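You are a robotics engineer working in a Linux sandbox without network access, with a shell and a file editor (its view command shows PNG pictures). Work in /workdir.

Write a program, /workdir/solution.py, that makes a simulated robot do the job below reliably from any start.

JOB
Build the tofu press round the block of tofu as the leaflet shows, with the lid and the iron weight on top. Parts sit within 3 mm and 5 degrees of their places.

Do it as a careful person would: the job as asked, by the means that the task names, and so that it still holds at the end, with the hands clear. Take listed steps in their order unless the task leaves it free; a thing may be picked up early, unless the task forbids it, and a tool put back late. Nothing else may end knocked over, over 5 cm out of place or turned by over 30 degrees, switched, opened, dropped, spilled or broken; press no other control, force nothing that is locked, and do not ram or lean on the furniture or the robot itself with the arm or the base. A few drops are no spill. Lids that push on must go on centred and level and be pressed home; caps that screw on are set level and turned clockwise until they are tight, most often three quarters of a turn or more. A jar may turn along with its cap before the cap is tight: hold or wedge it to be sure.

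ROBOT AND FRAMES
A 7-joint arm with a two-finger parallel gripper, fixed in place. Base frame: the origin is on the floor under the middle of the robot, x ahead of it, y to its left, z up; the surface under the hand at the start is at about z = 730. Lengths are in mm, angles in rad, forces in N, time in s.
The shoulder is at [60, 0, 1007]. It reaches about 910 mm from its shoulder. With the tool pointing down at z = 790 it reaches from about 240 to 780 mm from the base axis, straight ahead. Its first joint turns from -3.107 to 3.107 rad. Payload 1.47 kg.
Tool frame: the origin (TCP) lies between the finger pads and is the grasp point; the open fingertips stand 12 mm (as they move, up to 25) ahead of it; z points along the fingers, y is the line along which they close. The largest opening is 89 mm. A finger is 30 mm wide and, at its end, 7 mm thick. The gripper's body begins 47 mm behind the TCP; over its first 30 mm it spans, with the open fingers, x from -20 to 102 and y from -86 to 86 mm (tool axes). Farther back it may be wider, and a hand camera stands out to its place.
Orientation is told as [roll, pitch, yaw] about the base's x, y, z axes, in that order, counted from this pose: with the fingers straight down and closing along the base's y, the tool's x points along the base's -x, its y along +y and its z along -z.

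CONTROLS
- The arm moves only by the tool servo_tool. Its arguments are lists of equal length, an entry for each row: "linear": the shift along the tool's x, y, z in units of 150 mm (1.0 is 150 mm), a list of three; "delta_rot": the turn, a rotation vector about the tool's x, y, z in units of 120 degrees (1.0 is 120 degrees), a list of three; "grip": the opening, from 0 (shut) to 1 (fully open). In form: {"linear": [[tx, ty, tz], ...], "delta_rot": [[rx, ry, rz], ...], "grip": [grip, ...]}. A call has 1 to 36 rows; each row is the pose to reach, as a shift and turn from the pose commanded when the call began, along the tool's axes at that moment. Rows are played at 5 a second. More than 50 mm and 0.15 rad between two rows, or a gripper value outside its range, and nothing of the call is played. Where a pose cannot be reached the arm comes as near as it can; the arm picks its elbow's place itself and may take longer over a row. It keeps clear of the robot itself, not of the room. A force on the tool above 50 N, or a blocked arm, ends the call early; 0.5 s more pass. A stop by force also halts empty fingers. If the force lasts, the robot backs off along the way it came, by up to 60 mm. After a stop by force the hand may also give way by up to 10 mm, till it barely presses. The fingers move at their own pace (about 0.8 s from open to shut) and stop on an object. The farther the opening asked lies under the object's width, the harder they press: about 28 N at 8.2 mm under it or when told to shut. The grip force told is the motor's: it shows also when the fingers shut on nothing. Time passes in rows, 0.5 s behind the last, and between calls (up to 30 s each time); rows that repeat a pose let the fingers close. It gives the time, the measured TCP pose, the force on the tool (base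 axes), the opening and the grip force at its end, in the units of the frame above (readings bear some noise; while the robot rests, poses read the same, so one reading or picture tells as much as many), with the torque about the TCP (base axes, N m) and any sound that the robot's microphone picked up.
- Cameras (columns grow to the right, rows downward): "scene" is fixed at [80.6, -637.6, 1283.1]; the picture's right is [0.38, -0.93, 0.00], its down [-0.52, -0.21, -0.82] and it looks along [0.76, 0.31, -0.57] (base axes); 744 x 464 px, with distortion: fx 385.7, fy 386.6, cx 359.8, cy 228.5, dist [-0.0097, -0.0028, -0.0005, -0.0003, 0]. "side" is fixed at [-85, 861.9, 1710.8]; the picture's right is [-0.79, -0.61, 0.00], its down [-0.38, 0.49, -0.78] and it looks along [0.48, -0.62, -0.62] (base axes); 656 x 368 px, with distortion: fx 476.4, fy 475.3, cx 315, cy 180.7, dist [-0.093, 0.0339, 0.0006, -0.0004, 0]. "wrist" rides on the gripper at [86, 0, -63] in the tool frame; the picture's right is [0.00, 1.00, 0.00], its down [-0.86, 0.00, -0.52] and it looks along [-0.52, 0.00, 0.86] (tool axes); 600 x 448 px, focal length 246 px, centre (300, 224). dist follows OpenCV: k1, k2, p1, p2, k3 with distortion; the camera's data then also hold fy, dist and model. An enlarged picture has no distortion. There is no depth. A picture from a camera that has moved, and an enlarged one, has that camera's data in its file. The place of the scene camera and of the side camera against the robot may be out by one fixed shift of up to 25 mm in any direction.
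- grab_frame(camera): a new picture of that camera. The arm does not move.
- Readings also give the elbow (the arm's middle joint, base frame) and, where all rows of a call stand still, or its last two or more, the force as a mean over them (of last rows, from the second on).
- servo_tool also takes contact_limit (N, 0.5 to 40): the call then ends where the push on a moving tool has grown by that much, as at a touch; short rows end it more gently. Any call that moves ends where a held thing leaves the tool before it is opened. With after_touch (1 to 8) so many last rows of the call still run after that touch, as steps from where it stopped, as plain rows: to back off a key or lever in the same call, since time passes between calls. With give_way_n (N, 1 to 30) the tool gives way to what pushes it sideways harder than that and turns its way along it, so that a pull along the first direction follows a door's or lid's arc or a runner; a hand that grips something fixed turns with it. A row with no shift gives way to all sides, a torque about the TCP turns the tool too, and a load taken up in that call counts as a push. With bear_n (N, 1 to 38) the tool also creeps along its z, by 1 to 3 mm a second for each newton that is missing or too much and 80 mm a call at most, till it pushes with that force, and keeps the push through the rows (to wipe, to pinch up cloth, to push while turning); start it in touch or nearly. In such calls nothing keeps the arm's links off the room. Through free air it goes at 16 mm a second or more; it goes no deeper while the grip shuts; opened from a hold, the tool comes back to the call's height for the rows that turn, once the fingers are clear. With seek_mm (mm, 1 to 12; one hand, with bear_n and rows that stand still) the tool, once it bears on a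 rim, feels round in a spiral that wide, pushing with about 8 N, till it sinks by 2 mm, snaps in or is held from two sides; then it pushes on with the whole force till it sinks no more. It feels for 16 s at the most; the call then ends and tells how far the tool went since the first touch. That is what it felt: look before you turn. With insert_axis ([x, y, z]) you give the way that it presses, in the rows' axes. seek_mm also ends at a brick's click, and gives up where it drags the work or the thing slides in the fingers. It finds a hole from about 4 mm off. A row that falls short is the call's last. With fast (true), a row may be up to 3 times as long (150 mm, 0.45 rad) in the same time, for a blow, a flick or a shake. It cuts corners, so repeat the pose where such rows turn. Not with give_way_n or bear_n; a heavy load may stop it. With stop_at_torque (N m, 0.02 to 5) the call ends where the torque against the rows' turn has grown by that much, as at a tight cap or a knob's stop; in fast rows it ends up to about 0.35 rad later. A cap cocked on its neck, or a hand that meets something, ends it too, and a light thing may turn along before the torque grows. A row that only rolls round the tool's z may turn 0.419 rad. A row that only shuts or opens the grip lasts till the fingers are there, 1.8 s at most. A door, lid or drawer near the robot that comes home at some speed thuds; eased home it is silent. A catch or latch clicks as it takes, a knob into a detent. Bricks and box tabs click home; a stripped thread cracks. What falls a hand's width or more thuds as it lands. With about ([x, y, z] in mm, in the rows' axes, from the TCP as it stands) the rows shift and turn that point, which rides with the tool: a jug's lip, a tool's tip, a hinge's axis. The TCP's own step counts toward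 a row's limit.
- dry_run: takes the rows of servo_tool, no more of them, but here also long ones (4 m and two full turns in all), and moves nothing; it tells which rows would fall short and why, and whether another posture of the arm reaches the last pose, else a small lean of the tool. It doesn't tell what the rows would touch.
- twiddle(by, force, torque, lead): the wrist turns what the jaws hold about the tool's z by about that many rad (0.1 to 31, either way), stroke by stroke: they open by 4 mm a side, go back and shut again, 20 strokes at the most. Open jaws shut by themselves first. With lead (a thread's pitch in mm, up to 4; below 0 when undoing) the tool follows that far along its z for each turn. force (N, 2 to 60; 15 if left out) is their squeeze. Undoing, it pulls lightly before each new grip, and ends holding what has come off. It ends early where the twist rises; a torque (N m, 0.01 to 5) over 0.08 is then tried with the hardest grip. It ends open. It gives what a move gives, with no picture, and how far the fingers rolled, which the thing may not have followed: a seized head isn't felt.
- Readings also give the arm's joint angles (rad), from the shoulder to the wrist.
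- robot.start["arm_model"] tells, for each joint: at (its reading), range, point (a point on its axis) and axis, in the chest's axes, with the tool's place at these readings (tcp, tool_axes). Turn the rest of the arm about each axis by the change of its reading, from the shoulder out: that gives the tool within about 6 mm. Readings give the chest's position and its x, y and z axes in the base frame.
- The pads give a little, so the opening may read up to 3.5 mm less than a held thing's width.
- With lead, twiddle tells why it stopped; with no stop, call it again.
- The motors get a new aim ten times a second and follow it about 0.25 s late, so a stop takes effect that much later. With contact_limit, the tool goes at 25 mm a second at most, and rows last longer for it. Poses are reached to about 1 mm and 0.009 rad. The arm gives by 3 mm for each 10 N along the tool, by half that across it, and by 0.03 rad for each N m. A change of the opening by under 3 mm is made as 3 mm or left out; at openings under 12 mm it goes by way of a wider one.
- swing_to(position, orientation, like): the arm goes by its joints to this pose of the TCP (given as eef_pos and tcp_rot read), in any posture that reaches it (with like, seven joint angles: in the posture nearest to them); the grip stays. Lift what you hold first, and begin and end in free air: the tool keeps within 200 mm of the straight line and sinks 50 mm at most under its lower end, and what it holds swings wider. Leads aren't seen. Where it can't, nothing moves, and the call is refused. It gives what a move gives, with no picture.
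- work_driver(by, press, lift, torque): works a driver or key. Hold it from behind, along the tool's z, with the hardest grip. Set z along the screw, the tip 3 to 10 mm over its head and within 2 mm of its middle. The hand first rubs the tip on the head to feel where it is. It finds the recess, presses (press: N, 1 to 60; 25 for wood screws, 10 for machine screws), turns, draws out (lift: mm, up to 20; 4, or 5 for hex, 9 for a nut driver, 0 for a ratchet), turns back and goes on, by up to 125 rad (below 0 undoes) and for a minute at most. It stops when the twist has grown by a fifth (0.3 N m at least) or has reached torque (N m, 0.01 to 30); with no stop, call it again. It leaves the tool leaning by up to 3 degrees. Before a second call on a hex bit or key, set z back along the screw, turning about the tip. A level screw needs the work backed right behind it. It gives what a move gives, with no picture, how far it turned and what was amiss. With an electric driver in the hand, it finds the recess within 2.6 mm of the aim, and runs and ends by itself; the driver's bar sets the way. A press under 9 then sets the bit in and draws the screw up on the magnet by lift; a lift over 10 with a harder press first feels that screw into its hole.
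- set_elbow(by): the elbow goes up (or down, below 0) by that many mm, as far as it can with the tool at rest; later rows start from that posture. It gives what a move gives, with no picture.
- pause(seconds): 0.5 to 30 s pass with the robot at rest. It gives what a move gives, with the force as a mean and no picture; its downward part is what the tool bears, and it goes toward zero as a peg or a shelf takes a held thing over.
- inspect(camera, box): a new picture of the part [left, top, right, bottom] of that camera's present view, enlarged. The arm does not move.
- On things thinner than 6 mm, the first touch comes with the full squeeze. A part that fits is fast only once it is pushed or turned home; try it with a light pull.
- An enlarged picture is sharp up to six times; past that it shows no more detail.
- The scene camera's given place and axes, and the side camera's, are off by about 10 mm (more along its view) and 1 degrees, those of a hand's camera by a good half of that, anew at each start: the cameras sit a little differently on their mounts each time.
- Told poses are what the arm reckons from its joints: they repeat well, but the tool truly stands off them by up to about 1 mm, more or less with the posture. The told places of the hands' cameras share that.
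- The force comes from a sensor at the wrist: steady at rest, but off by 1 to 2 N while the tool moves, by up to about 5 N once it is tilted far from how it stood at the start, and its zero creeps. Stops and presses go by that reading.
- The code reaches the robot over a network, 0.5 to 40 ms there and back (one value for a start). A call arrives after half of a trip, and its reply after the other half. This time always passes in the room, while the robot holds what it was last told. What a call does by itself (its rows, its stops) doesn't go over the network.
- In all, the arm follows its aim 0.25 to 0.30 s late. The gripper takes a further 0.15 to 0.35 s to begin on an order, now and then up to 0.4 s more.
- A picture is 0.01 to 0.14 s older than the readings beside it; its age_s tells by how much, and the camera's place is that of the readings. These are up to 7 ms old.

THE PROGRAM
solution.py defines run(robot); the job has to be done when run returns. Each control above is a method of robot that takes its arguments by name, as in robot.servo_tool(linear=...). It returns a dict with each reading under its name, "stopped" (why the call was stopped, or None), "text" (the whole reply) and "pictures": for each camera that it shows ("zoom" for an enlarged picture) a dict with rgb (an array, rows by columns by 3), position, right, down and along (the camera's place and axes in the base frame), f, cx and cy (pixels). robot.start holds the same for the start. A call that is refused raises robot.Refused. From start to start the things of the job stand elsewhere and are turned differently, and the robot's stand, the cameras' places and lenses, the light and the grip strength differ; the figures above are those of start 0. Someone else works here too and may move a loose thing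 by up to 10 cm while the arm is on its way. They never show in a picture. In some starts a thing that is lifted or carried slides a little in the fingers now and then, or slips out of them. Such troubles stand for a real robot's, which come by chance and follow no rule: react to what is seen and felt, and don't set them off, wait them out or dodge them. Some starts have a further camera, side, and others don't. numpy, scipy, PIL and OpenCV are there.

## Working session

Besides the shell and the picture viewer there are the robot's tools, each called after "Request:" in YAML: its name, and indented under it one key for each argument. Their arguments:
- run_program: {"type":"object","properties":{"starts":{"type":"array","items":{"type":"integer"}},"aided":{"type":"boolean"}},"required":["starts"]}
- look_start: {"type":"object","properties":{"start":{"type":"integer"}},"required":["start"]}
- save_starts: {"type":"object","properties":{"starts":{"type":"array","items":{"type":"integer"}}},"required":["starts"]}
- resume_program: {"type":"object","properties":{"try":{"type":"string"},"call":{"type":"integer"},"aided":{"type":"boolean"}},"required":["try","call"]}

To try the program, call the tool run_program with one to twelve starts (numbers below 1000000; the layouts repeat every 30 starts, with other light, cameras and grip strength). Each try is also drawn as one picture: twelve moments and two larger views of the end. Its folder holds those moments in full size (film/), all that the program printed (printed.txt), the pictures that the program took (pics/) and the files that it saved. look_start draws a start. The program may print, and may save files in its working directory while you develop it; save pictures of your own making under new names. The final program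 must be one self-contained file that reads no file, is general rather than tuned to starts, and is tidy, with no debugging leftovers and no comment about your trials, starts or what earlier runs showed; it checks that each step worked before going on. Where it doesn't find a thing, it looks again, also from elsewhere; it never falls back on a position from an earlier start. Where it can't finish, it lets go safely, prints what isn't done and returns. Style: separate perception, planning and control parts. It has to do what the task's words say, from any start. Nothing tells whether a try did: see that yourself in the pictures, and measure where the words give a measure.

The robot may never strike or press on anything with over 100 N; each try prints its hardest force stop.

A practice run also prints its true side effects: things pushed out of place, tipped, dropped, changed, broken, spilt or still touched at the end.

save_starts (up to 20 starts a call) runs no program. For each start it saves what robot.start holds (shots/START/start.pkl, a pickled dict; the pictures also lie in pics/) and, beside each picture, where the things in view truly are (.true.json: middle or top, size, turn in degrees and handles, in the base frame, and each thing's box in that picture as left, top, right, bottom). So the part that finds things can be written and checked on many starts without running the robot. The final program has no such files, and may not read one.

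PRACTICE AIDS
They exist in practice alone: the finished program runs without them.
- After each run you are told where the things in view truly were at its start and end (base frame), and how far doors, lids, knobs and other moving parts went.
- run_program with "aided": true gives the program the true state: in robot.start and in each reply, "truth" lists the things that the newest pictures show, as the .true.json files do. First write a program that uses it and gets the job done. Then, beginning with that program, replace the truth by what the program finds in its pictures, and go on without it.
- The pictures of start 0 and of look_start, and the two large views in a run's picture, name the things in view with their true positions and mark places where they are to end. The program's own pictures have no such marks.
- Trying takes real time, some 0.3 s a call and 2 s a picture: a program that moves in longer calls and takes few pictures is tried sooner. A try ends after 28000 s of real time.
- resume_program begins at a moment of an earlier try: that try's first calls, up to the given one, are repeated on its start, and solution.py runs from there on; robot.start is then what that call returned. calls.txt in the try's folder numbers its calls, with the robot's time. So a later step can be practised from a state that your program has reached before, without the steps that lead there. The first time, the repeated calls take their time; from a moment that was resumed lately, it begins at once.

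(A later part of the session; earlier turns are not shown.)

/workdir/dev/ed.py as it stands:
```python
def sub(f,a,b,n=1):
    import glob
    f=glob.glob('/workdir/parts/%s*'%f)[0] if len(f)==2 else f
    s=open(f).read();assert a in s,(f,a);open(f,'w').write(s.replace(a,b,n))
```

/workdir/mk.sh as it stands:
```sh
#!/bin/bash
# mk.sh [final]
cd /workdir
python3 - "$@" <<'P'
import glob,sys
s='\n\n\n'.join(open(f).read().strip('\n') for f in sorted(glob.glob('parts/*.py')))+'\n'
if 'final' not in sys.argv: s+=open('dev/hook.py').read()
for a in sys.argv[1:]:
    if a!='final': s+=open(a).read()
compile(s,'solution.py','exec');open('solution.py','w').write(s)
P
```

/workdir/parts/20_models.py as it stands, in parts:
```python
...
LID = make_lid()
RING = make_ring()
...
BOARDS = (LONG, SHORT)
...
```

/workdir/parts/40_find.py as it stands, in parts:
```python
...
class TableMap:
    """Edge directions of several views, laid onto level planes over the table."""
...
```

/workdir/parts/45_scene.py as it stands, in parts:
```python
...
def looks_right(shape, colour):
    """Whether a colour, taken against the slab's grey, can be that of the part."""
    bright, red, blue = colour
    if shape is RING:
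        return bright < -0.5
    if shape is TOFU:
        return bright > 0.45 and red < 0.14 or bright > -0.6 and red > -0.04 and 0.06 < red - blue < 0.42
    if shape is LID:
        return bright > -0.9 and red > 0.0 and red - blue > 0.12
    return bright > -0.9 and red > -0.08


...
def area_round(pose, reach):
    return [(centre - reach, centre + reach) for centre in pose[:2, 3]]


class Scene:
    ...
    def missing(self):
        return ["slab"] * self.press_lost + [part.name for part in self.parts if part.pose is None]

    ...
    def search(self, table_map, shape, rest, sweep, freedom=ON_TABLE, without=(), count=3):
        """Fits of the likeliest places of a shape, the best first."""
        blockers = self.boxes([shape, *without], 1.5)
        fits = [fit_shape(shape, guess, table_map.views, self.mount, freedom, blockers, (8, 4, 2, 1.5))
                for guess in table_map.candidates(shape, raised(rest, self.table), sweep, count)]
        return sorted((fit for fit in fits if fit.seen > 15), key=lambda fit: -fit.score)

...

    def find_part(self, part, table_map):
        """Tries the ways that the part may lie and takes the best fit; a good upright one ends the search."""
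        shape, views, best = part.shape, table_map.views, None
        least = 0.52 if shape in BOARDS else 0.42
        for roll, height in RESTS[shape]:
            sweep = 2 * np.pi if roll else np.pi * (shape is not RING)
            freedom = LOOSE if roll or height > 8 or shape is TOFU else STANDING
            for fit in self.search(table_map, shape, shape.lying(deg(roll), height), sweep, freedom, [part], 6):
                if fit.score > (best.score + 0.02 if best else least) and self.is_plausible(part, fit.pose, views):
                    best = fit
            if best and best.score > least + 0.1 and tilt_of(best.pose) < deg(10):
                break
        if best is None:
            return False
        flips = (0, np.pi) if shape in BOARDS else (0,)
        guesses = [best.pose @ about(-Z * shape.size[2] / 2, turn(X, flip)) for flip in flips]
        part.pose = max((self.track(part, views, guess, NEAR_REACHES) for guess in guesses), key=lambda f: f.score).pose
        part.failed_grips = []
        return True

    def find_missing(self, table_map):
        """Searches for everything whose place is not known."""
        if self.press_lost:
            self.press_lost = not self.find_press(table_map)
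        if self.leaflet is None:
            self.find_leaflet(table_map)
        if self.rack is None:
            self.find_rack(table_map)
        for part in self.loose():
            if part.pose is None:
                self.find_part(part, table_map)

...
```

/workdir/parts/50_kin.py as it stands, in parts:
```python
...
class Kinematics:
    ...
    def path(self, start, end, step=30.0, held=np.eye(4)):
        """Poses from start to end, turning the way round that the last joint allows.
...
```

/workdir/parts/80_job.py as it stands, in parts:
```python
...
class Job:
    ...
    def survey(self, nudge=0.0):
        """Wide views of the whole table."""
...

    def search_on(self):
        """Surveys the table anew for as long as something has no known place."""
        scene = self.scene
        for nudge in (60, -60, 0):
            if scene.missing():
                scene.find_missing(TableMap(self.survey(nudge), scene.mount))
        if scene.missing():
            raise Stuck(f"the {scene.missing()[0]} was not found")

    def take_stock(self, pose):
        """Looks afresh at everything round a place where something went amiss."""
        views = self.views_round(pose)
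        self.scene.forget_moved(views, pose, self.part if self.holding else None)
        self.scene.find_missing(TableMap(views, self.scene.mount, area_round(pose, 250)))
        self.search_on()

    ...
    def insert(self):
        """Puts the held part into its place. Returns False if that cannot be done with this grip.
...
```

```bash
cd /workdir && cat dev/ed.py && python3 - <<'E'
import sys;sys.path.insert(0,'dev')
from ed import sub
sub('45','''        return bright > 0.45 and red < 0.14 or bright > -0.6 and red > -0.04 and 0.06 < red - blue < 0.42
''','''        return red < 0.13 and (bright > 0.0 or bright > -0.6 and red > -0.04 and 0.05 < red - blue < 0.34)
''')
sub('45','''    def find_part(self, part, table_map):
        """Tries the ways that the part may lie and takes the best fit; a good upright one ends the search."""
        shape, views, best = part.shape, table_map.views, None
        least = 0.52 if shape in BOARDS else 0.42
''','''    def find_part(self, part, table_map, margin):
        """Tries the ways that the part may lie and takes the best fit; a good upright one ends the search."""
        shape, views, best = part.shape, table_map.views, None
        least = 0.42 if shape in (LID, RING) else 0.52
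''')
sub('45','''        if best is None:
            return False
        flips =''','''        if best is None or best.score < least + margin:
            return False
        flips =''')
sub('45','''    def find_missing(self, table_map):
        """Searches for everything whose place is not known."""''','''    def find_missing(self, table_map, margin=0.0):
        """Searches for everything whose place is not known. With a margin, only clear fits of the parts count."""''')
sub('45','self.find_part(part, table_map)','self.find_part(part, table_map, margin)')
sub('80','''    def search_on(self):
        """Surveys the table anew for as long as something has no known place."""
        scene = self.scene
        for nudge in (60, -60, 0):
            if scene.missing():
                scene.find_missing(TableMap(self.survey(nudge), scene.mount))
''','''    def search_on(self, views=()):
        """Surveys the table anew for as long as something has no known place. Views just taken are used too."""
        scene = self.scene
        for nudge in (60, -60, 0):
            if scene.missing():
                scene.find_missing(TableMap([*views, *self.survey(nudge)], scene.mount))
                views = ()
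''')
sub('80','''area_round(pose, 250)))
        self.search_on()''','''area_round(pose, 250)), margin=0.1)
        self.search_on(views)''')
E
cat parts/60_plan.py parts/70_arm.py
```

```text
def sub(f,a,b,n=1):
    import glob
    f=glob.glob('/workdir/parts/%s*'%f)[0] if len(f)==2 else f
    s=open(f).read();assert a in s,(f,a);open(f,'w').write(s.replace(a,b,n))
# =============================================================================
# Planning: clearance, routes and the choice of a grip
# =============================================================================

INSERT, REST, DRAG = "insert", "rest", "drag"


def box_points(low, high, spacing):
    """Points on the faces of a box."""
    axes = [np.linspace(a, b, int(np.ceil((b - a) / spacing)) + 1) for a, b in zip(low, high)]
    grid = np.stack(np.meshgrid(*axes), -1).reshape(-1, 3)
    return grid[np.any(np.isclose(grid, low) | np.isclose(grid, high), axis=1)]


def solid_points(boxes, spacing):
    return np.vstack([carry(pose, box_points(-half, half, spacing)) for pose, half in boxes])


HAND_BODY = np.vstack([box_points((-20, -86, -77), (20, 86, -47), 18), box_points((20, -45, -90), (105, 45, -47), 18),
                       box_points((-55, -60, -170), (60, 60, -77), 25), box_points((-50, -50, -300), (50, 50, -170), 35)])


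@functools.lru_cache(maxsize=64)
def hand_points(opening):
    return np.vstack([solid_points(finger_boxes(np.eye(4), opening), 8), HAND_BODY])


def clearance(points, boxes, table):
    """The least distance of the points from the boxes and the table; below zero where they collide."""
    least = points[:, 2].min() - table
    low, high = points.min(0), points.max(0)
    for pose, half in boxes:
        if np.linalg.norm(np.clip(pose[:3, 3], low, high) - pose[:3, 3]) - np.linalg.norm(half) < least:
            least = min(least, box_distances(points, pose, half).min())
    return least


def cheapest(options, further_cost, bound=np.inf):
    """The (cost, choice) pair that is cheapest once its further cost, which takes time to work out, is added."""
    best = bound, None
    for cost, choice in sorted(options, key=lambda option: option[0]):
        if cost >= best[0]:
            break
        cost += further_cost(choice)
        if cost < best[0]:
            best = cost, choice
    return best


class Planner:
    def __init__(self, scene, kinematics):
        self.scene, self.kinematics = scene, kinematics

    def room(self, points, poses, without=()):
        cloud = np.vstack([carry(pose, points) for pose in poses])
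        return clearance(cloud, self.scene.boxes(without), self.scene.table)

    # ---- routes

    def pulled_in(self, tool, margin=8.0):
        """The pose, moved toward the robot as far as its reach calls for."""
        inward = unit((self.kinematics.shoulder - tool[:3, 3]) * (1, 1, 0))
        for distance in range(0, 300, 2):
            pose = shift(*inward * distance) @ tool
            if self.kinematics.spare_reach(pose) >= margin:
                return pose
        return tool

    def rise(self, tool, height, step=12.0):
        """A path straight up, which bends toward the robot only where its reach ends."""
        heights = np.linspace(0, height, int(height / step) + 2)[1:]
        return [self.pulled_in(raised(tool, h), 2.5) for h in heights]

    def route(self, start, end, opening, part=None, step=30.0):
        """A path for the hand, and the part that it holds, that is within reach and keeps clear; or None."""
        points, held = hand_points(opening), np.eye(4)
        if part is not None:
            held = inverse(start) @ part.pose
            points = np.vstack([points, solid_points(part.shape.boxes(held), 15)])
        needed = min(15.0, *(self.room(points, [pose], [part]) - 2 for pose in (start, end)))
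        reach = min(3.0, *(self.kinematics.spare_reach(pose) - 0.5 for pose in (start, end)))
        best = 12.0, None
        for rise, radius in ((None, None), (0, None), (0, 620), (40, 620), (40, 520), (100, 520), (180, 450)):
            stops = [start, end]
            if rise is not None:
                top = max(start[2, 3], end[2, 3]) + rise
                middle = [self.pulled_in(self.at_radius(raised(p, top - p[2, 3]), radius)) for p in stops]
                stops = [start, *middle, end]
            path = [pose for a, b in zip(stops, stops[1:]) if gap(a, b)[0] > 1 or b is end
                    for pose in self.kinematics.path(a, b, step, held)]
            short = max(0, reach - min(map(self.kinematics.spare_reach, path)))
            short += 100 * max(0, max(abs(self.kinematics.wrist_turn(p)) for p in path[1:]) - 2.95)
            short += max(0, needed - min(self.room(points, path[i:i + 3], [part]) for i in range(0, len(path), 3)))
            if short < best[0]:
                best = short, path
            if short == 0:
                break
        return best[1]

    @staticmethod
    def at_radius(tool, radius):
        distance = np.hypot(*tool[:2, 3])
        if radius is None or distance <= radius:
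            return tool
        return shift(*tool[:2, 3] * (radius / distance - 1)) @ tool

    # ---- what a pose costs

    def reach_cost(self, tools):
        """The cost of a set of tool poses to the arm; infinite if one is out of its reach."""
        spare = min(map(self.kinematics.spare_reach, tools))
        wrist = max(abs(self.kinematics.wrist_turn(tool)) for tool in tools)
        if spare < 3 or wrist > MAX_WRIST_TURN or max(tool[2, 2] for tool in tools) > -np.cos(deg(63)):
            return np.inf
        return 0.6 * max(0, 18 - spare) + 4 * max(0, 7 - spare) + 8 * max(0, wrist - 2.0) + 0.5 * wrist

    def room_cost(self, tools, opening, part):
        """The cost of how near the hand comes to anything but the part; infinite if it collides."""
        room = self.room(hand_points(opening), tools, [part])
        return np.inf if room < 1.0 else 0.8 * max(0, 15 - room) + 3 * max(0, 4 - room)

    def pick_cost(self, part, grip):
        tool = grip.tool(part)
        if depth_inside(carry(tool, hand_points(grip.opening)), part.shape.boxes(part.pose)) > -1.0:
            return np.inf
        failures = sum(np.all(np.less(gap(grip.pose, pose), (12, 0.2))) for pose in part.failed_grips)
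        way_in = [tool, raised(tool, 18), backed(tool, 25), backed(tool, 55)]
        return 20 * failures + self.room_cost(way_in, grip.opening, part)

    # ---- where a held part can go: each gives the least cost, and the choice or None

    def goal(self, place, spin):
        return self.scene.slab @ place @ turn(Z, spin)

    def best_place(self, part, grip, grasp):
        """A free place in the press, and which way round the part goes in."""
        def tools(choice):
            tool = self.goal(*choice) @ grasp
            return [tool, raised(tool, HANDLING[part.shape].hovers[0] + 10), backed(tool, 30)]

        spins = ALL_ROUND if part.shape is RING else TWO_WAYS
        options = [(self.reach_cost(tools(choice)) + 8 - 0.01 * np.hypot(*self.goal(*choice)[:2, 3]), choice)
                   for choice in itertools.product(self.scene.free_places(part), spins)]
        return cheapest(options, lambda choice: self.room_cost(tools(choice), grip.parting, part))

    def best_rest(self, part, grip, grasp):
        """A pose on a bare spot of the table: upright, or else flat with the board's top toward the robot."""
        shape, options = part.shape, []
        radius = np.hypot(*shape.size[::2]) / 2
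        for roll in (0, 90, -90) if shape in BOARDS else (0,):
            lying = shape.lying(deg(roll), self.scene.table)
            if (lying @ grasp)[2, 2] > -np.cos(deg(63)):
                continue
            for (room, spot), yaw in itertools.product(self.scene.spots, ALL_ROUND[::2]):
                rest = level(*spot[:2], 0, yaw) @ lying
                tool = rest @ grasp
                cost = self.reach_cost([tool, raised(tool, 90)]) + max(0, radius + 30 - room)
                cost += 2 * abs(self.kinematics.wrist_turn(tool))
                if roll:
                    cost += 80 + 20 * (1 + rest[:2, 2] @ unit(spot[:2]))
                if room > radius - 10:
                    options.append((cost, rest))

        def further_cost(rest):
            room = clearance(solid_points(shape.boxes(rest), 15), self.scene.boxes([part]), -np.inf)
            return np.inf if room < 15 else max(0, 50 - room) + self.room_cost([rest @ grasp], grip.parting, part)

        return cheapest(options, further_cost)

    def best_drag(self, part, grip, grasp):
        """A tool pose on the way to which the tofu slides nearer and turns its end to the robot."""
        start = part.pose @ grip.settle
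        inward = unit((self.kinematics.shoulder - start[:3, 3]) * (1, 1, 0))
        outline, options = solid_points(part.shape.boxes(np.eye(4)), 15), []
        for distance, heading, yaw in itertools.product((30, 70, 120), deg([0, -35, 35]), deg([0, -20, 20, -40, 40])):
            end = shift(*rotation(Z * heading) @ inward * distance) @ start @ turn(Z, yaw)
            cost = 0.3 * (130 - distance * np.cos(heading)) + 25 * abs(end[:3, 1] @ inward)
            options.append((cost, end @ grasp))

        def further_cost(end):
            path = self.kinematics.path(start @ grasp, end, 8, inverse(grasp))
            cloud = np.vstack([carry(tool @ inverse(grasp), outline) for tool in path[::3]])
            if clearance(cloud, self.scene.boxes([part]), -np.inf) < 5:
                return np.inf
            return self.reach_cost(path[2:]) + self.room_cost(path[::3], grip.parting, part)

        return cheapest(options, further_cost)

    def best_touch(self, part):
        """A tool pose from which the fingertips can bear on the top of a part."""
        tools = [(cost, part.pose @ pose) for cost, pose in fingertip_touches()]
        options = [(cost + self.reach_cost([tool, raised(tool, 45)]), tool) for cost, tool in tools]
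        return cheapest(options, lambda tool: self.room_cost([tool], 0, part))

    def overhead_view(self, pose, distance):
        """A tool pose whose camera looks straight down on a thing, with the thing's long way across the picture."""
        tools = [self.pulled_in(view_pose(pose[:3, 3], yaw_of(pose) + deg(yaw), 0, distance, 0.45)) for yaw in (90, -90)]
        return min(tools, key=lambda tool: abs(self.kinematics.wrist_turn(tool)))

    # ---- the choice of a grip

    def plan(self, part):
        """The cost, grip and purpose of the best next move of a part; the grip is None if there is none."""
        shape = part.shape
        ways = [(0, INSERT, top_grips, self.best_place), (50, REST, top_grips, self.best_rest)]
        if shape in BOARDS:
            ways.append((60, REST, flat_grips, self.best_rest))
        if shape is TOFU:
            ways.append((90, DRAG, dragging_grips, self.best_drag))
        best = np.inf, None, None
        for detour, purpose, grips, onward in ways:
            def further_cost(grip):
                cost = self.pick_cost(part, grip)
                return cost + onward(part, grip, grip.pose)[0] if cost < np.inf else cost

            if detour < best[0]:
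                options = [(detour + grip.cost + self.reach_cost([grip.tool(part), raised(grip.tool(part), 15)]), grip)
                           for grip in grips(shape)]
                cost, grip = cheapest(options, further_cost, best[0])
                if grip is not None:
                    best = cost, grip, purpose
        return best

# =============================================================================
# Control: the arm, the gripper and the hand camera
# =============================================================================

MAX_ROWS = 36


class Trouble(Exception):
    """A step did not work out."""


class Stuck(Exception):
    """The job cannot be finished."""


class Arm:
    def __init__(self, robot):
        self.robot = robot
        self.kinematics = Kinematics(robot.start)
        self.reading = robot.start
        self.opening = FULL_OPENING
        self.offsets = []
        self.pictured, self.still = None, True
        self.first_view = self.note(View(robot.start["pictures"]["wrist"], self.width))
        self.aim = self.pose

    @property
    def width(self):
        return self.reading["width"]

    @property
    def force(self):
        return np.array(self.reading["ft_force"])

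    @property
    def pose(self):
        """The tool's pose, on the scale of the hand camera's told places, which are the finer ones."""
        if self.pictured is not None:
            return self.pictured
        offset, pose = np.mean(self.offsets[-12:], axis=0), self.told_pose()
        return rigid(rotation(offset[3:]) @ pose[:3, :3], pose[:3, 3] + offset[:3])

    def told_pose(self):
        turned = Rotation.from_euler("xyz", self.reading["tcp_rot"]).as_matrix()
        return rigid(turned @ TOOL_DOWN, self.reading["eef_pos"])

    def note(self, view):
        if self.pictured is None:
            told = self.told_pose()
            self.offsets.append(np.r_[(view.tool - told)[:3, 3], rotvec(view.tool[:3, :3] @ told[:3, :3].T)])
        self.pictured = view.tool
        return view

    def take(self, reading, aim):
        """Keeps track of the commanded pose, from which the rows of the next call count."""
        self.reading, self.pictured, self.still = reading, None, False
        distance, angle = gap(aim, self.pose)
        if reading["stopped"] or distance > 3.5 or angle > 0.02:
            self.aim = self.pose
        elif gap(aim, self.aim)[0] > 10:
            self.aim = aim @ twist(0.25 * untwist(inverse(aim) @ self.pose))
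        else:
            self.aim = aim
        return reading["stopped"]

    def settle(self):
        """Lets the arm come to rest; the force is then a mean."""
        if not self.still:
            self.reading, self.still = self.robot.pause(seconds=0.7), True

    def picture(self, box=None):
        self.settle()
        if box is None:
            picture = self.robot.grab_frame(camera="wrist")["pictures"]["wrist"]
        else:
            picture = self.robot.inspect(camera="wrist", box=[int(b) for b in box])["pictures"]["zoom"]
        return self.note(View(picture, self.width))

    def close_up(self, points, mount, margin=12.0):
        """An enlarged picture of these points, and of a margin (mm) round them."""
        self.settle()
        lens = self.first_view
        pixels, depth = lens.project(mount, carry(lens.tool @ inverse(self.pose), points))
        rim = (margin * lens.f / np.maximum(depth, 30))[:, None]
        low = np.clip((pixels - rim).min(0), 0, lens.size - 80)
        high = np.clip((pixels + rim).max(0), low + 75, lens.size)
        return self.picture(np.r_[low, high])

    def play(self, poses, **options):
        """Plays one call of rows. Returns why it was stopped, or None."""
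        steps = np.array([untwist(inverse(self.aim) @ pose) for pose in poses])
        try:
            reading = self.robot.servo_tool(
                linear=(steps[:, :3] / 150).tolist(), delta_rot=(steps[:, 3:] / deg(120)).tolist(),
                grip=[float(np.clip(self.opening / FULL_OPENING, 0, 1))] * len(poses), **options)
        except self.robot.Refused as refusal:
            raise Trouble(f"a move was refused ({refusal})") from refusal
        return self.take(reading, poses[-1])

    def follow(self, poses, **options):
        """Plays a path in as few calls as the limits of a call allow."""
        while poses:
            count = 1
            while count < min(len(poses), MAX_ROWS) and gap(self.aim, poses[count])[1] < 2.8:
                count += 1
            stopped = self.play(poses[:count], **options)
            if stopped:
                return stopped
            poses = poses[count:]
        return None

    def lower(self, top, depth, limit, step=0.8):
        """Goes to a pose close by, then slowly straight down until a touch."""
        count = int(np.clip(depth / step, 3, MAX_ROWS - 1))
        return self.play([raised(top, -depth * i / count) for i in range(count + 1)], contact_limit=limit)

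    def rub(self, shifts, force):
        """Moves sideways while bearing down with a force."""
        rows = [shift(*offset) @ self.aim for offset in shifts]
        stopped = self.play(rows, bear_n=force, insert_axis=(-self.aim[2, :3]).tolist())
        self.aim = self.pose
        return stopped

    def wiggle(self, radius, force):
        """Bears down lightly and circles, so that a part that has caught on a rim finds its way in."""
        radii = np.interp(np.arange(24), (0, 8, 17, 22), (0.3, radius, radius, 0))
        return self.rub([rotation(Z * i * np.pi / 4) @ X * r for i, r in enumerate(radii)], force)

    def swing(self, target):
        """Goes by the joints into the plain posture. Returns whether it got there."""
        angles = Rotation.from_matrix(target[:3, :3] @ TOOL_DOWN).as_euler("xyz")
        try:
            reading = self.robot.swing_to(position=target[:3, 3].tolist(), orientation=angles.tolist(),
                                          like=self.kinematics.posture(target))
        except self.robot.Refused:
            return False
        return not self.take(reading, target)

    def grip(self, opening):
        self.opening = opening
        return self.play([self.aim] * 2)

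    def let_go(self, opening):
        """Takes the push off before opening, so that the fingers do not spring forward."""
        self.play([raised(self.pose, 0.5)] * 2)
        return self.grip(opening)
```

```bash
cd /workdir && cat parts/55_grips.py dev/drop.py dev/pick1.py; cat sm
```

```text
# =============================================================================
# Planning: the ways to hold each part
# =============================================================================

TWO_WAYS, ALL_ROUND = deg([0, 180]), deg(np.arange(0, 360, 15))
PAD = np.array([(x, 0, z) for x in np.linspace(-15, 15, 31) for z in np.linspace(-36, 0, 37)])
FLAT_DEPTH = 7.3


class Handling:
    """How a kind of part is gripped from above and put in.

    width: across the grip. opening: on the way in. top, depth: the fingers reach
    that deep under that height. offsets, spins: the grips to choose from.
    hovers: the heights over its place at which it is lined up. push, overshoot: it is
    seated with that force at most, and aimed that far under its place.
    """

    def __init__(self, width, opening, top, depth, offsets, spins, hovers, push, overshoot):
        self.width, self.opening, self.top, self.depth = width, opening, top, depth
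        self.offsets, self.spins, self.hovers, self.push, self.overshoot = offsets, spins, hovers, push, overshoot


HANDLING = {
    TOFU: Handling(56, FULL_OPENING, 0, 38, (0, -8, 8), TWO_WAYS, (45, 12), 2.0, 2.0),
    LONG: Handling(9, 36, 0, 15.5, (0, -15, 15, -30, 30), TWO_WAYS, (70, 14), 10.0, 1.8),
    SHORT: Handling(9, 36, 0, 15.5, (0,), TWO_WAYS, (80, 41), 10.0, 1.8),
    LID: Handling(18, 50, PEG_HEIGHT, 38, (0,), ALL_ROUND, (60, 30), 2.0, 0.0),
    RING: Handling(56, FULL_OPENING, 0, 23, (0,), ALL_ROUND, (68, 14), 3.0, 0.5),
}


class Grip:
    """A way to hold a part.

    pose: the tool in the part's frame. width: between the pads. opening, parting: on
    the way in and out. settle: how the part moves as the fingers shut on it.
    shallow: only the fingertips hold it.
    """

    def __init__(self, shape, pose, width, opening, parting, cost, settle=np.eye(4), shallow=False):
        self.shape, self.pose, self.cost, self.settle, self.shallow = shape, pose, cost, settle, shallow
        self.width, self.opening, self.parting = width, opening, parting
        self.play = 0.03 if shallow else 0.02 if shape is TOFU else 0.005

    def tool(self, part):
        return part.pose @ self.settle @ self.pose

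    def squared(self, pose):
        """The nearest tool pose in the part's frame at which both pads lie flat on it."""
        across = unit(pose[:3, 1] * (1, 1, 0)) if self.shape in (LID, RING) else self.pose[:3, 1]
        slip = self.pose[:3, 3] @ self.pose[:3, 1] - pose[:3, 3] @ across
        return rigid(rotation(np.cross(pose[:3, 1], across)) @ pose[:3, :3], pose[:3, 3] + slip * across)


def pinch(width, depth, backward, pitch):
    """The tool over a face at z = 0 that its fingers pass by `depth`, and the x of the pad's points below the face."""
    pose = tool_pose(NONE, np.pi * backward, deg(pitch))
    pad = carry(pose, PAD + Z * fingertip(width))
    drop = -depth - pad[:, 2].min()
    return raised(pose, drop), pad[pad[:, 2] + drop < 0, 0]


def pitch_cost(pitch):
    return 0.4 * abs(pitch) - 0.3 * min(pitch, 0)


def top_grips(shape):
    """Grips from above, with which a part can go into its place. The fingers may tip a board toward them."""
    handling = HANDLING[shape]
    leans = (0, -3, 3, -5, 5, -7, 7, -10, 10) if shape in BOARDS else (0,)
    for pitch in range(-10, 56, 5):
        pose, bite = pinch(handling.width, handling.depth + 2 * abs(np.sin(deg(pitch))), False, pitch)
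        for offset, spin, lean in itertools.product(handling.offsets, handling.spins, leans):
            tipped = about((0, -np.sign(lean) * THICKNESS / 2, -shape.size[2]), turn(X, deg(lean)))
            yield Grip(shape, level(offset, 0, handling.top, spin) @ shift(-bite.mean()) @ pose, handling.width,
                       handling.opening, handling.width + 12,
                       pitch_cost(pitch) + 0.25 * abs(offset) + 2.0 * abs(lean), tipped)


def fingertip_touches():
    """The (cost, pose) pairs of the shut fingers just over the middle of a face."""
    for pitch, spin in itertools.product((0, 15, 30, 45), ALL_ROUND[::6]):
        pose, bite = pinch(0, 1.0, False, pitch)
        yield pitch_cost(pitch), turn(Z, spin) @ shift(-bite.mean(), 0, 6) @ pose


def flat_grips(board):
    """Grips on a board that lies on a face: across its height, or across the tab between a slot and its end.

    A board held by a tab can be turned upright.
    """
    length, _, height = board.size
    tab = length / 2 - board.slot_x - SLOT_WIDTH / 2
    outward = Z if board.slots_up else -Z
    for side, backward, pitch in itertools.product((-1, 1), (False, True), range(-25, 61, 5)):
        normal = Y * side
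        face = rigid(np.c_[np.cross(Z, normal), Z, normal], normal * THICKNESS / 2 - Z * height / 2)
        pose, bite = pinch(height, FLAT_DEPTH, backward, pitch)
        for offset in (0, -20, 20):
            yield Grip(board, face @ shift(offset - bite.mean()) @ pose, height, FULL_OPENING, FULL_OPENING,
                       pitch_cost(pitch) + 0.25 * abs(offset), shallow=True)
        pose, bite = pinch(tab, FLAT_DEPTH, backward, pitch)
        for end in (-1, 1):
            place = normal * THICKNESS / 2 + X * end * (length - tab) / 2 - Z * SLOT_DEPTH
            face = rigid(np.c_[outward, np.cross(normal, outward), normal], place)
            start = max(2.5, 14 - np.ptp(bite) / 2) if board.slots_up else 2.5
            yield Grip(board, face @ shift(start - bite.min()) @ pose, tab, tab + 2.8, tab + 2.8,
                       15 + 0.1 * abs(pitch) - 0.3 * min(pitch, 0), shallow=True)


def dragging_grips(tofu):
    """Grips that reach farther than one that lifts: near the tofu's end, leaning over it, or at a slant.

    Fingers that shut at a slant turn the tofu.
    """
    breadth, depth = tofu.size[1], 40.0
    for pitch, roll in itertools.product(range(0, 61, 10), (0, -15, 15, -21, 21, -26, 26)):
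        cos, sin = np.cos(deg(roll)), abs(np.sin(deg(roll)))
        width = breadth * cos + depth * sin
        pose, bite = pinch(width, (depth * cos - breadth * sin) / 2, False, pitch)
        pose = shift(-bite.mean(), 0, -depth / 2) @ turn(X, deg(roll)) @ pose
        for offset, slant, spin in itertools.product((0, 20, 35), (0, -12, 12, -24, 24), TWO_WAYS):
            end = turn(Z, spin) @ shift(offset)
            cost = 0.2 * pitch + 0.5 * abs(roll) + 0.1 * offset + 0.6 * abs(slant)
            yield Grip(tofu, end @ pose, width, FULL_OPENING, FULL_OPENING, cost, about(end[:3, 3], turn(Z, deg(slant))))

# ---- development only: forced drops
_rng=np.random.default_rng()
_DROPS=None
_go=Job.go
def _go_drop(self,target):
    global _DROPS
    if _DROPS is None: _DROPS=PICK()
    if self.holding and self.purpose==INSERT and sys._getframe(1).f_code.co_name=='insert':
        key=(self.part.name,len(self.scene.placed()))
        if key in _DROPS:
            share=_DROPS.pop(key);path=self.planner.route(self.arm.aim,target,self.arm.opening,self.part)
            n=int(len(path)*share)
            if n: self.follow(path[:n])
            print('FORCED DROP',key,round(share,2));L('! FORCED DROP',key,share)
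            o=self.arm.opening;self.arm.opening=min(88,self.grip.width+25);self.arm.play(path[n:n+2] or [self.arm.aim]*2);self.arm.grip(o)
            self.felt(None)
    return _go(self,target)
Job.go=_go_drop
def PICK():
    k=[('long board',1),('long board',2),('short board',3),('short board',4)][_rng.integers(4)]
    return {k:_rng.uniform(0.1,0.7)}
#!/bin/bash
# sm RUN... : short summary
for r in "$@"; do echo "== $r"; grep -E "^> (take|nudge_tofu|seat|take_stock|survey|views_round|set_down|drag|give_up)|^!|HOME|bear_n|left the tool|sound|Traceback|Error|^real" /workdir/runs/$r/log.txt | sed -E 's/\(0.00 0.00 0.00 \| 0.00 0.00 0.00\)//; s/ servo rows / r/; s/ err .*//; s/ yaw .*//; s/\.([0-9])[0-9]/.\1/g' | awk '/^> seat/{n++;next} /^!/{t=$0; sub(/^! Trouble in [a-z_]* /,"",t); if(t==l)next; l=t; print; next} {l=""} /HOME (adopt|inspect_press) .* True/&&!V{next} {print}' V=$V | cut -c1-150; done
```

```bash
cd /workdir && ./mk.sh
```

```text
(no output)
```

Request:
run_program:
  starts: [4,35,36,38,40,41,48,30]
  aided: true

```text
start 4: the program ran to its end; ended at 441 s after 293 calls; force stops 0; side effects: none; picture: runs/039_start4/film.png
truly, at the start (base frame, mm): grooved stone slab middle [580.0, 90.0, 743.0], turned -90.0 degrees; firm tofu block middle [377.0, -43.0, 754.0], turned -30.0 degrees; long mould board middle [561.0, 328.0, 777.0], turned -76.0 degrees; short mould board middle [460.0, 303.0, 773.0], turned -76.0 degrees; long mould board middle [612.0, 341.0, 777.0], turned -76.0 degrees; short mould board middle [511.0, 316.0, 773.0], turned -76.0 degrees; pressing lid middle [742.0, 116.0, 765.0], turned -62.0 degrees; iron ring weight middle [737.0, -301.0, 745.0], turned 43.0 degrees; board holder middle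 [536.0, 322.0, 740.0], turned -76.0 degrees
truly, at the end (base frame, mm): grooved stone slab middle [580.0, 90.0, 743.0], turned -90.0 degrees; firm tofu block middle [580.0, 90.0, 780.0], turned 90.0 degrees; long mould board middle [617.0, 90.0, 787.0], turned -90.0 degrees; short mould board middle [581.0, 153.0, 791.0], turned 180.0 degrees; long mould board middle [544.0, 91.0, 787.0], turned -90.0 degrees; short mould board middle [580.0, 28.0, 791.0], turned 180.0 degrees; pressing lid middle [580.0, 90.0, 839.0], turned -91.0 degrees; iron ring weight middle [580.0, 90.0, 831.0], turned 62.0 degrees; blue tofu plate middle [555.0, -140.0, 734.0], turned -90.0 degrees; board holder middle [536.0, 322.0, 740.0], turned -76.0 degrees; leaflet middle [919.0, 11.0, 863.0], turned -91.0 degrees
Done: the press is built, with the lid and the weight on top.

start 35: the program ran to its end; ended at 544 s after 352 calls; force stops 0; side effects: none; picture: runs/039_start35/film.png
truly, at the start (base frame, mm): grooved stone slab middle [397.0, -15.0, 743.0], turned 120.0 degrees; firm tofu block middle [839.0, -363.0, 754.0], turned 124.0 degrees; long mould board middle [678.0, 247.0, 777.0], turned -106.0 degrees; short mould board middle [578.0, 276.0, 773.0], turned -106.0 degrees; long mould board middle [728.0, 233.0, 777.0], turned -106.0 degrees; short mould board middle [628.0, 262.0, 773.0], turned -106.0 degrees; pressing lid middle [745.0, -133.0, 765.0], turned -139.0 degrees; iron ring weight middle [607.0, 1.0, 745.0], turned 65.0 degrees; board holder middle [653.0, 254.0, 740.0], turned -106.0 degrees
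truly, at the end (base frame, mm): grooved stone slab middle [397.0, -15.0, 743.0], turned 120.0 degrees; firm tofu block middle [397.0, -15.0, 780.0], turned -61.0 degrees; long mould board middle [429.0, 4.0, 787.0], turned 120.0 degrees; short mould board middle [428.0, -69.0, 791.0], turned -150.0 degrees; long mould board middle [366.0, -33.0, 787.0], turned 120.0 degrees; short mould board middle [367.0, 40.0, 791.0], turned -150.0 degrees; pressing lid middle [397.0, -15.0, 839.0], turned -61.0 degrees; iron ring weight middle [397.0, -15.0, 831.0], turned 99.0 degrees; blue tofu plate middle [555.0, -240.0, 734.0], turned -90.0 degrees; board holder middle [654.0, 254.0, 740.0], turned -106.0 degrees
Trying again: the tofu does not sit in its place.
Done: the press is built, with the lid and the weight on top.

start 36: the program ran to its end; ended at 470 s after 301 calls; force stops 0; side effects: none; picture: runs/039_start36/film.png
truly, at the start (base frame, mm): grooved stone slab middle [513.0, -2.0, 743.0], turned 2.0 degrees; firm tofu block middle [498.0, -279.0, 760.0], turned -70.0 degrees; long mould board middle [690.0, 224.0, 777.0], turned -91.0 degrees; short mould board middle [586.0, 227.0, 773.0], turned -91.0 degrees; long mould board middle [742.0, 223.0, 777.0], turned -91.0 degrees; short mould board middle [638.0, 226.0, 773.0], turned -91.0 degrees; pressing lid middle [732.0, -29.0, 765.0], turned 87.0 degrees; iron ring weight middle [742.0, -256.0, 745.0], turned -83.0 degrees; board holder middle [664.0, 225.0, 740.0], turned -91.0 degrees; blue tofu plate middle [596.0, -278.0, 734.0], turned -117.0 degrees
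truly, at the end (base frame, mm): grooved stone slab middle [513.0, -2.0, 743.0], turned 2.0 degrees; firm tofu block middle [513.0, -2.0, 780.0], turned 2.0 degrees; long mould board middle [514.0, -39.0, 787.0], turned -178.0 degrees; short mould board middle [576.0, 0.0, 791.0], turned 92.0 degrees; long mould board middle [512.0, 34.0, 787.0], turned -178.0 degrees; short mould board middle [450.0, -4.0, 791.0], turned -88.0 degrees; pressing lid middle [513.0, -2.0, 839.0], turned 2.0 degrees; iron ring weight middle [513.0, -2.0, 831.0], turned -149.0 degrees; board holder middle [665.0, 225.0, 740.0], turned -91.0 degrees; blue tofu plate middle [596.0, -278.0, 734.0], turned -117.0 degrees; leaflet middle [921.0, -48.0, 863.0], turned -83.0 degrees
Done: the press is built, with the lid and the weight on top.

start 38: the program ran to its end; ended at 494 s after 312 calls; force stops 0; side effects: none; picture: runs/039_start38/film.png
truly, at the start (base frame, mm): grooved stone slab middle [671.0, 121.0, 743.0], turned -168.0 degrees; firm tofu block middle [549.0, -258.0, 758.0], turned -11.0 degrees; long mould board middle [573.0, 320.0, 777.0], turned -89.0 degrees; short mould board middle [469.0, 318.0, 773.0], turned -89.0 degrees; long mould board middle [625.0, 320.0, 777.0], turned -89.0 degrees; short mould board middle [521.0, 319.0, 773.0], turned -89.0 degrees; pressing lid middle [475.0, 142.0, 765.0], turned 34.0 degrees; iron ring weight middle [687.0, -292.0, 745.0], turned 56.0 degrees
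truly, at the end (base frame, mm): grooved stone slab middle [671.0, 121.0, 743.0], turned -168.0 degrees; firm tofu block middle [673.0, 123.0, 780.0], turned 12.0 degrees; long mould board middle [665.0, 156.0, 787.0], turned -168.0 degrees; short mould board middle [611.0, 108.0, 791.0], turned 102.0 degrees; long mould board middle [680.0, 85.0, 787.0], turned -168.0 degrees; short mould board middle [734.0, 134.0, 791.0], turned -78.0 degrees; pressing lid middle [672.0, 122.0, 839.0], turned 12.0 degrees; iron ring weight middle [673.0, 121.0, 831.0], turned 6.0 degrees; leaflet middle [934.0, 24.0, 863.0], turned -92.0 degrees; board holder middle [547.0, 319.0, 740.0], turned -89.0 degrees; blue tofu plate middle [555.0, -140.0, 734.0], turned -90.0 degrees
Done: the press is built, with the lid and the weight on top.

start 40: the program ran to its end; ended at 673 s after 431 calls; force stops 0; side effects: none; picture: runs/039_start40/film.png
truly, at the start (base frame, mm): grooved stone slab middle [540.0, 57.0, 743.0], turned 101.0 degrees; firm tofu block middle [736.0, 165.0, 754.0], turned 9.0 degrees; long mould board middle [548.0, 326.0, 777.0], turned -111.0 degrees; short mould board middle [451.0, 364.0, 773.0], turned -111.0 degrees; long mould board middle [597.0, 307.0, 777.0], turned -111.0 degrees; short mould board middle [500.0, 345.0, 773.0], turned -111.0 degrees; pressing lid middle [732.0, -81.0, 765.0], turned 138.0 degrees; iron ring weight middle [349.0, -49.0, 745.0], turned 89.0 degrees; blue tofu plate middle [555.0, -190.0, 734.0], turned -90.0 degrees
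truly, at the end (base frame, mm): grooved stone slab middle [540.0, 57.0, 743.0], turned 101.0 degrees; firm tofu block middle [541.0, 58.0, 780.0], turned -80.0 degrees; long mould board middle [577.0, 64.0, 787.0], turned 101.0 degrees; short mould board middle [529.0, 119.0, 791.0], turned -169.0 degrees; long mould board middle [504.0, 51.0, 787.0], turned 101.0 degrees; short mould board middle [552.0, -4.0, 791.0], turned -169.0 degrees; pressing lid middle [543.0, 58.0, 839.0], turned 101.0 degrees; iron ring weight middle [543.0, 58.0, 831.0], turned 113.0 degrees; blue tofu plate middle [555.0, -190.0, 734.0], turned -90.0 degrees; board holder middle [524.0, 336.0, 740.0], turned -112.0 degrees; leaflet middle [953.0, 61.0, 863.0], turned -91.0 degrees
Trying again: the long board slipped out of the fingers.
Trying again: the long board slipped out of the fingers.
Done: the press is built, with the lid and the weight on top.

start 41: the program ran to its end; ended at 452 s after 291 calls; force stops 0; side effects: none; picture: runs/039_start41/film.png
truly, at the start (base frame, mm): grooved stone slab middle [626.0, 92.0, 743.0], turned 118.0 degrees; firm tofu block middle [511.0, -214.0, 763.0], turned 94.0 degrees; long mould board middle [636.0, 381.0, 777.0], turned -57.0 degrees; short mould board middle [549.0, 324.0, 773.0], turned -57.0 degrees; long mould board middle [679.0, 409.0, 777.0], turned -57.0 degrees; short mould board middle [592.0, 352.0, 773.0], turned -57.0 degrees; pressing lid middle [715.0, -134.0, 765.0], turned -109.0 degrees; iron ring weight middle [511.0, -378.0, 745.0], turned 34.0 degrees; blue tofu plate middle [519.0, -168.0, 734.0], turned -96.0 degrees
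truly, at the end (base frame, mm): grooved stone slab middle [626.0, 92.0, 743.0], turned 118.0 degrees; firm tofu block middle [626.0, 92.0, 780.0], turned 118.0 degrees; long mould board middle [658.0, 110.0, 787.0], turned 118.0 degrees; short mould board middle [656.0, 37.0, 791.0], turned -152.0 degrees; long mould board middle [593.0, 75.0, 787.0], turned 118.0 degrees; short mould board middle [596.0, 148.0, 791.0], turned -152.0 degrees; pressing lid middle [627.0, 92.0, 839.0], turned -63.0 degrees; iron ring weight middle [627.0, 92.0, 831.0], turned 109.0 degrees; leaflet middle [919.0, 207.0, 863.0], turned -83.0 degrees; board holder middle [612.0, 365.0, 740.0], turned -56.0 degrees; blue tofu plate middle [519.0, -168.0, 734.0], turned -96.0 degrees
Done: the press is built, with the lid and the weight on top.

start 48: the program ran to its end; ended at 482 s after 303 calls; force stops 0; side effects: none; picture: runs/039_start48/film.png
truly, at the start (base frame, mm): grooved stone slab middle [636.0, 114.0, 743.0], turned -10.0 degrees; firm tofu block middle [853.0, -229.0, 754.0], turned -86.0 degrees; long mould board middle [542.0, 350.0, 777.0], turned -75.0 degrees; short mould board middle [442.0, 323.0, 773.0], turned -75.0 degrees; long mould board middle [593.0, 363.0, 777.0], turned -75.0 degrees; short mould board middle [492.0, 337.0, 773.0], turned -75.0 degrees; pressing lid middle [739.0, -100.0, 765.0], turned 123.0 degrees; iron ring weight middle [517.0, -317.0, 745.0], turned -93.0 degrees; board holder middle [517.0, 343.0, 740.0], turned -75.0 degrees
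truly, at the end (base frame, mm): grooved stone slab middle [636.0, 114.0, 743.0], turned -10.0 degrees; firm tofu block middle [636.0, 114.0, 780.0], turned -10.0 degrees; long mould board middle [641.0, 150.0, 787.0], turned 170.0 degrees; short mould board middle [697.0, 103.0, 791.0], turned -100.0 degrees; long mould board middle [629.0, 78.0, 787.0], turned 170.0 degrees; short mould board middle [574.0, 124.0, 791.0], turned -100.0 degrees; pressing lid middle [636.0, 113.0, 839.0], turned 171.0 degrees; iron ring weight middle [636.0, 114.0, 831.0], turned 26.0 degrees; leaflet middle [935.0, 62.0, 863.0], turned -90.0 degrees; board holder middle [518.0, 344.0, 740.0], turned -75.0 degrees; blue tofu plate middle [555.0, -140.0, 734.0], turned -90.0 degrees
Done: the press is built, with the lid and the weight on top.

start 30: the program ran to its end; ended at 430 s after 284 calls; force stops 0; side effects: none; picture: runs/039_start30/film.png
truly, at the start (base frame, mm): grooved stone slab middle [660.0, 30.0, 743.0], turned 66.0 degrees; firm tofu block middle [387.0, 31.0, 754.0], turned -17.0 degrees; long mould board middle [658.0, 294.0, 777.0], turned -121.0 degrees; short mould board middle [569.0, 347.0, 773.0], turned -121.0 degrees; long mould board middle [703.0, 268.0, 777.0], turned -121.0 degrees; short mould board middle [613.0, 320.0, 773.0], turned -121.0 degrees; pressing lid middle [682.0, -251.0, 765.0], turned -84.0 degrees; iron ring weight middle [601.0, -315.0, 745.0], turned 179.0 degrees; board holder middle [636.0, 307.0, 740.0], turned -121.0 degrees
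truly, at the end (base frame, mm): grooved stone slab middle [660.0, 30.0, 743.0], turned 66.0 degrees; firm tofu block middle [660.0, 30.0, 780.0], turned 66.0 degrees; long mould board middle [693.0, 15.0, 787.0], turned -114.0 degrees; short mould board middle [684.0, 88.0, 791.0], turned 156.0 degrees; long mould board middle [626.0, 45.0, 787.0], turned -114.0 degrees; short mould board middle [634.0, -27.0, 791.0], turned 156.0 degrees; pressing lid middle [660.0, 30.0, 839.0], turned -112.0 degrees; iron ring weight middle [660.0, 30.0, 831.0], turned 177.0 degrees; leaflet middle [926.0, -17.0, 863.0], turned -90.0 degrees; blue tofu plate middle [555.0, -190.0, 734.0], turned -90.0 degrees; board holder middle [637.0, 307.0, 740.0], turned -121.0 degrees
Done: the press is built, with the lid and the weight on top.
```

```bash
cd /workdir; ./sm 039_start38 039_start40 039_start35; grep -h TOFU runs/039_start38/log.txt runs/039_start40/log.txt; cat dev/tr.py
```

```text
== 039_start38
> survey 
> take tofu insert w56.0 grasp (0.0 0.0 -16.4 | 0.0 0.0 0.0) spare 156 [548.9 -260.6 779.3]
  HOME seat tofu True (-0.1 0.1 -0.8 | -0.0 0.4 0.1)
> take long board insert w9.0 grasp (0.0 0.0 9.3 | 0.0 0.0 0.0) spare 117 [572.2 320.9 814.0]
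  HOME seat long board True (-0.1 -0.5 -0.3 | 0.3 0.3 -0.0)
> take long board insert w9.0 grasp (0.0 0.0 9.3 | 0.0 0.0 0.0) spare 72 [624.2 321.5 814.0]
  HOME seat long board True (-0.5 -0.1 -1.0 | -0.2 0.2 -0.2)
> take short board insert w9.0 grasp (0.0 0.0 9.3 | 0.0 0.0 0.0) spare 203 [468.2 319.6 806.0]
  HOME seat short board True (-0.4 -1.0 -1.4 | 0.0 0.8 -0.2)
> take short board insert w9.0 grasp (0.0 0.0 9.3 | 0.0 0.0 0.0) spare 161 [520.2 320.3 806.0]
   #221 r24 {'bear_n': 2.5} t341.5 pos [733.8 134.1 847.4] F [-0.6  0.3 -0.2] w 8.7 gf 28.3  
  HOME seat short board True (0.8 0.8 0.2 | -0.2 -0.7 0.5)
> nudge_tofu short board
   #239 r17 {'bear_n': 3.5} t377.2 pos [672.3 126.5 823.6] F [ 0.1 -1.4  3.2] w 0.0 gf 22.2  
> take lid insert w18.0 grasp (0.0 0.0 45.0 | 0.0 0.0 105.0) spare 163 [473.4 143.0 740.2]
  HOME seat lid True (0.2 0.8 0.3 | -0.0 0.1 -0.0)
> take ring weight insert w56.0 grasp (0.0 0.0 -1.4 | 0.0 0.0 150.0) spare 34 [687.3 -290.0 757.4]
  HOME seat ring weight True (0.2 -0.0 0.5 | -0.0 0.3 0.1)
> views_round ring weight
real 630.933815383911
== 039_start40
> survey 
> take tofu insert w56.0 grasp (0.0 0.0 -16.4 | 0.0 0.0 180.0) spare 28 [736.8 164.8 776.3]
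  HOME seat tofu True (-0.2 0.0 -0.5 | 0.0 -0.3 -0.1)
> take long board insert w9.0 grasp (0.0 0.0 9.3 | 0.0 0.0 0.0) spare 133 [549.2 326.2 813.9]
  HOME seat long board True (-0.0 -0.0 -0.1 | -0.0 0.5 -0.1)
> take long board insert w9.0 grasp (0.0 0.0 9.3 | 0.0 0.0 0.0) spare 102 [597.5 307.1 813.9]
   #121 r10  t195.9 pos [596.9 306.3 914.9] F [ 0.1 -0.1  0.2] w 0.0 gf 22.8 stopped in row 9: the held thing left the tool; the commanded pose is now
> take_stock long board
> views_round long board
> take long board rest w17.6 grasp (76.2 23.4 -19.1 | -72.9 -72.9 -66.8) spare 197 [528.4 336.2 752.2]
> set_down long board
> take long board rest w17.6 grasp (76.2 25.4 -13.9 | -35.1 -35.1 -84.9) spare 79 [350.5 -366.2 733.5]
> set_down long board
> take long board insert w9.0 grasp (0.0 0.0 9.3 | 0.0 0.0 0.0) spare 215 [370.0 -400.0 807.0]
   #208 r19  t351.3 pos [ 402.5 -292.7  933.1] F [-0.1 -0.3  0.3] w 0.0 gf 22.7 stopped in row 5: the held thing left the tool; the commanded pose is 
! Trouble in insert the long board slipped out of the fingers
> take_stock long board
> views_round long board
> take long board insert w9.0 grasp (0.0 0.0 9.3 | 0.0 0.0 0.0) spare 203 [386.7 -345.4 806.4]
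  HOME seat long board True (-0.3 -0.5 -0.6 | -0.0 0.5 -0.3)
> take short board insert w9.0 grasp (0.0 0.0 9.3 | 0.0 0.0 0.0) spare 186 [452.2 364.9 805.7]
  HOME seat short board True (-0.2 -0.1 0.4 | -0.1 1.1 0.0)
> take short board insert w9.0 grasp (0.0 0.0 9.3 | 0.0 0.0 0.0) spare 161 [500.5 346.2 806.6]
  HOME seat short board True (-0.3 -0.2 0.7 | -0.0 1.2 0.3)
> take lid insert w18.0 grasp (0.0 0.0 45.0 | 0.0 0.0 75.0) spare 46 [733.2 -82.1 741.0]
   #359 r24 {'bear_n': 2.5} t567.8 pos [541.5  58.  891.1] F [-0.7 -0.1  3. ] w 17.7 gf 28.3  
   #360 r24 {'bear_n': 2.5} t573.1 pos [541.3  58.2 873.7] F [-0.3 -0.3  0.2] w 17.7 gf 27.7  
  HOME seat lid False (-0.1 -0.2 2.8 | 0.1 -0.2 0.0)
  HOME seat lid False (-0.1 0.1 3.1 | -0.3 -0.1 0.2)
  HOME seat lid True (0.3 0.3 -0.2 | -0.3 0.1 -0.0)
> take ring weight insert w56.0 grasp (0.0 0.0 -1.4 | 0.0 0.0 165.0) spare 17 [349.3 -46.8 755.3]
  HOME seat ring weight True (0.4 -0.1 -1.2 | -0.1 0.1 -0.0)
> views_round ring weight
real 847.85718164444
== 039_start35
> survey 
> take tofu insert w56.0 grasp (11.1 0.0 -14.9 | 0.0 55.0 0.0) spare 9 [837.9 -364.3 777.3]
  HOME seat tofu True (0.5 -0.4 -1.7 | 0.1 0.2 -0.0)
  HOME adopt tofu False (-2.6 1.3 -0.6 | 0.3 -0.0 -0.1)
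> views_round tofu
  HOME adopt tofu False (-2.5 1.1 -0.5 | -0.2 0.1 -0.0)
! Trouble in check the tofu does not sit in its place
> take_stock tofu
> views_round tofu
  HOME adopt tofu False (-2.3 1.3 -0.9 | -1.4 0.6 -0.0)
> take tofu insert w56.0 grasp (0.0 0.0 -16.4 | 0.0 0.0 180.0) spare 56 [396.5 -17.7 803.5]
  HOME seat tofu True (0.2 0.2 -0.5 | -0.0 -0.4 -0.3)
> take long board insert w9.0 grasp (0.0 0.0 9.3 | 0.0 0.0 0.0) spare 56 [678.1 246.6 814.7]
  HOME seat long board True (-0.2 -0.5 -0.4 | 0.2 -0.3 -0.0)
> take long board insert w9.0 grasp (1.1 0.0 10.3 | 0.0 5.0 0.0) spare 27 [727.9 231.9 814.7]
  HOME seat long board True (0.1 -0.8 -1.2 | 0.0 -0.0 0.0)
> take short board insert w9.0 grasp (0.0 0.0 9.3 | 0.0 0.0 0.0) spare 134 [578.3 275.9 806.7]
  HOME seat short board True (-1.0 0.2 -0.7 | 0.2 -0.0 0.1)
> take short board insert w9.0 grasp (0.0 0.0 9.3 | 0.0 0.0 0.0) spare 96 [628.2 261.3 806.7]
  HOME seat short board True (-1.3 0.7 -0.2 | 0.0 -0.0 0.2)
> take lid insert w18.0 grasp (0.0 0.0 45.0 | 0.0 0.0 90.0) spare 27 [744.9 -133.4 740.9]
  HOME seat lid True (0.2 -0.0 0.4 | -0.0 0.0 -0.3)
> take ring weight insert w56.0 grasp (0.0 0.0 -1.4 | 0.0 0.0 180.0) spare 178 [606.7 -0.2 758.3]
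  HOME seat ring weight True (0.1 0.3 0.2 | 0.3 -0.2 -0.0)
> views_round ring weight
real 690.429328536987
  TOFU [ 0.27 -0.05  0.  ] [1. 0.]
  TOFU [ 0.28 -0.09  0.  ] [1. 0.]
  TOFU [ 0.47 -0.07  0.  ] [1. 0.]
  TOFU [ 0.39 -0.04  0.  ] [1. 0.]
  TOFU [-0.41 -1.88  0.  ] [1. 0.]
  TOFU [0.37 0.22 0.  ] [2. 2.]
  TOFU [0.34 0.36 0.  ] [1. 1.]
  TOFU [0.58 0.26 0.  ] [1. 1.]
  TOFU [0.4  0.26 0.  ] [1. 1.]
  TOFU [0.47 0.28 0.  ] [1. 1.]
  TOFU [0.41 0.24 0.  ] [1. 1.]
  TOFU [0.44 0.28 0.  ] [1. 1.]
  TOFU [-0.16  0.01  0.  ] [1. 1.]
  TOFU [-1.08  0.27  0.  ] [1. 1.]
  TOFU [-1.3   0.26  0.  ] [1. 1.]
import pickle,sys,glob
# tr.py NAME RUN... : truth history with exact name
for run in sys.argv[2:]:
    D=pickle.load(open(f'/workdir/runs/{run}/log.pkl','rb'));last=None;o=[]
    for p in D['pics']:
        c=[(t['centre'],t.get('yaw'),t.get('tilt')) for t in p['truth'] or [] if sys.argv[1] in t['name'] and 'plate' not in t['name'] and ('press' not in t['name'] or 'press' in sys.argv[1])]
        if c and c!=last: o.append('#%d %s'%(p['n'],c));last=c
    print(run,'\n  '+'\n  '.join(o[:14]))
```

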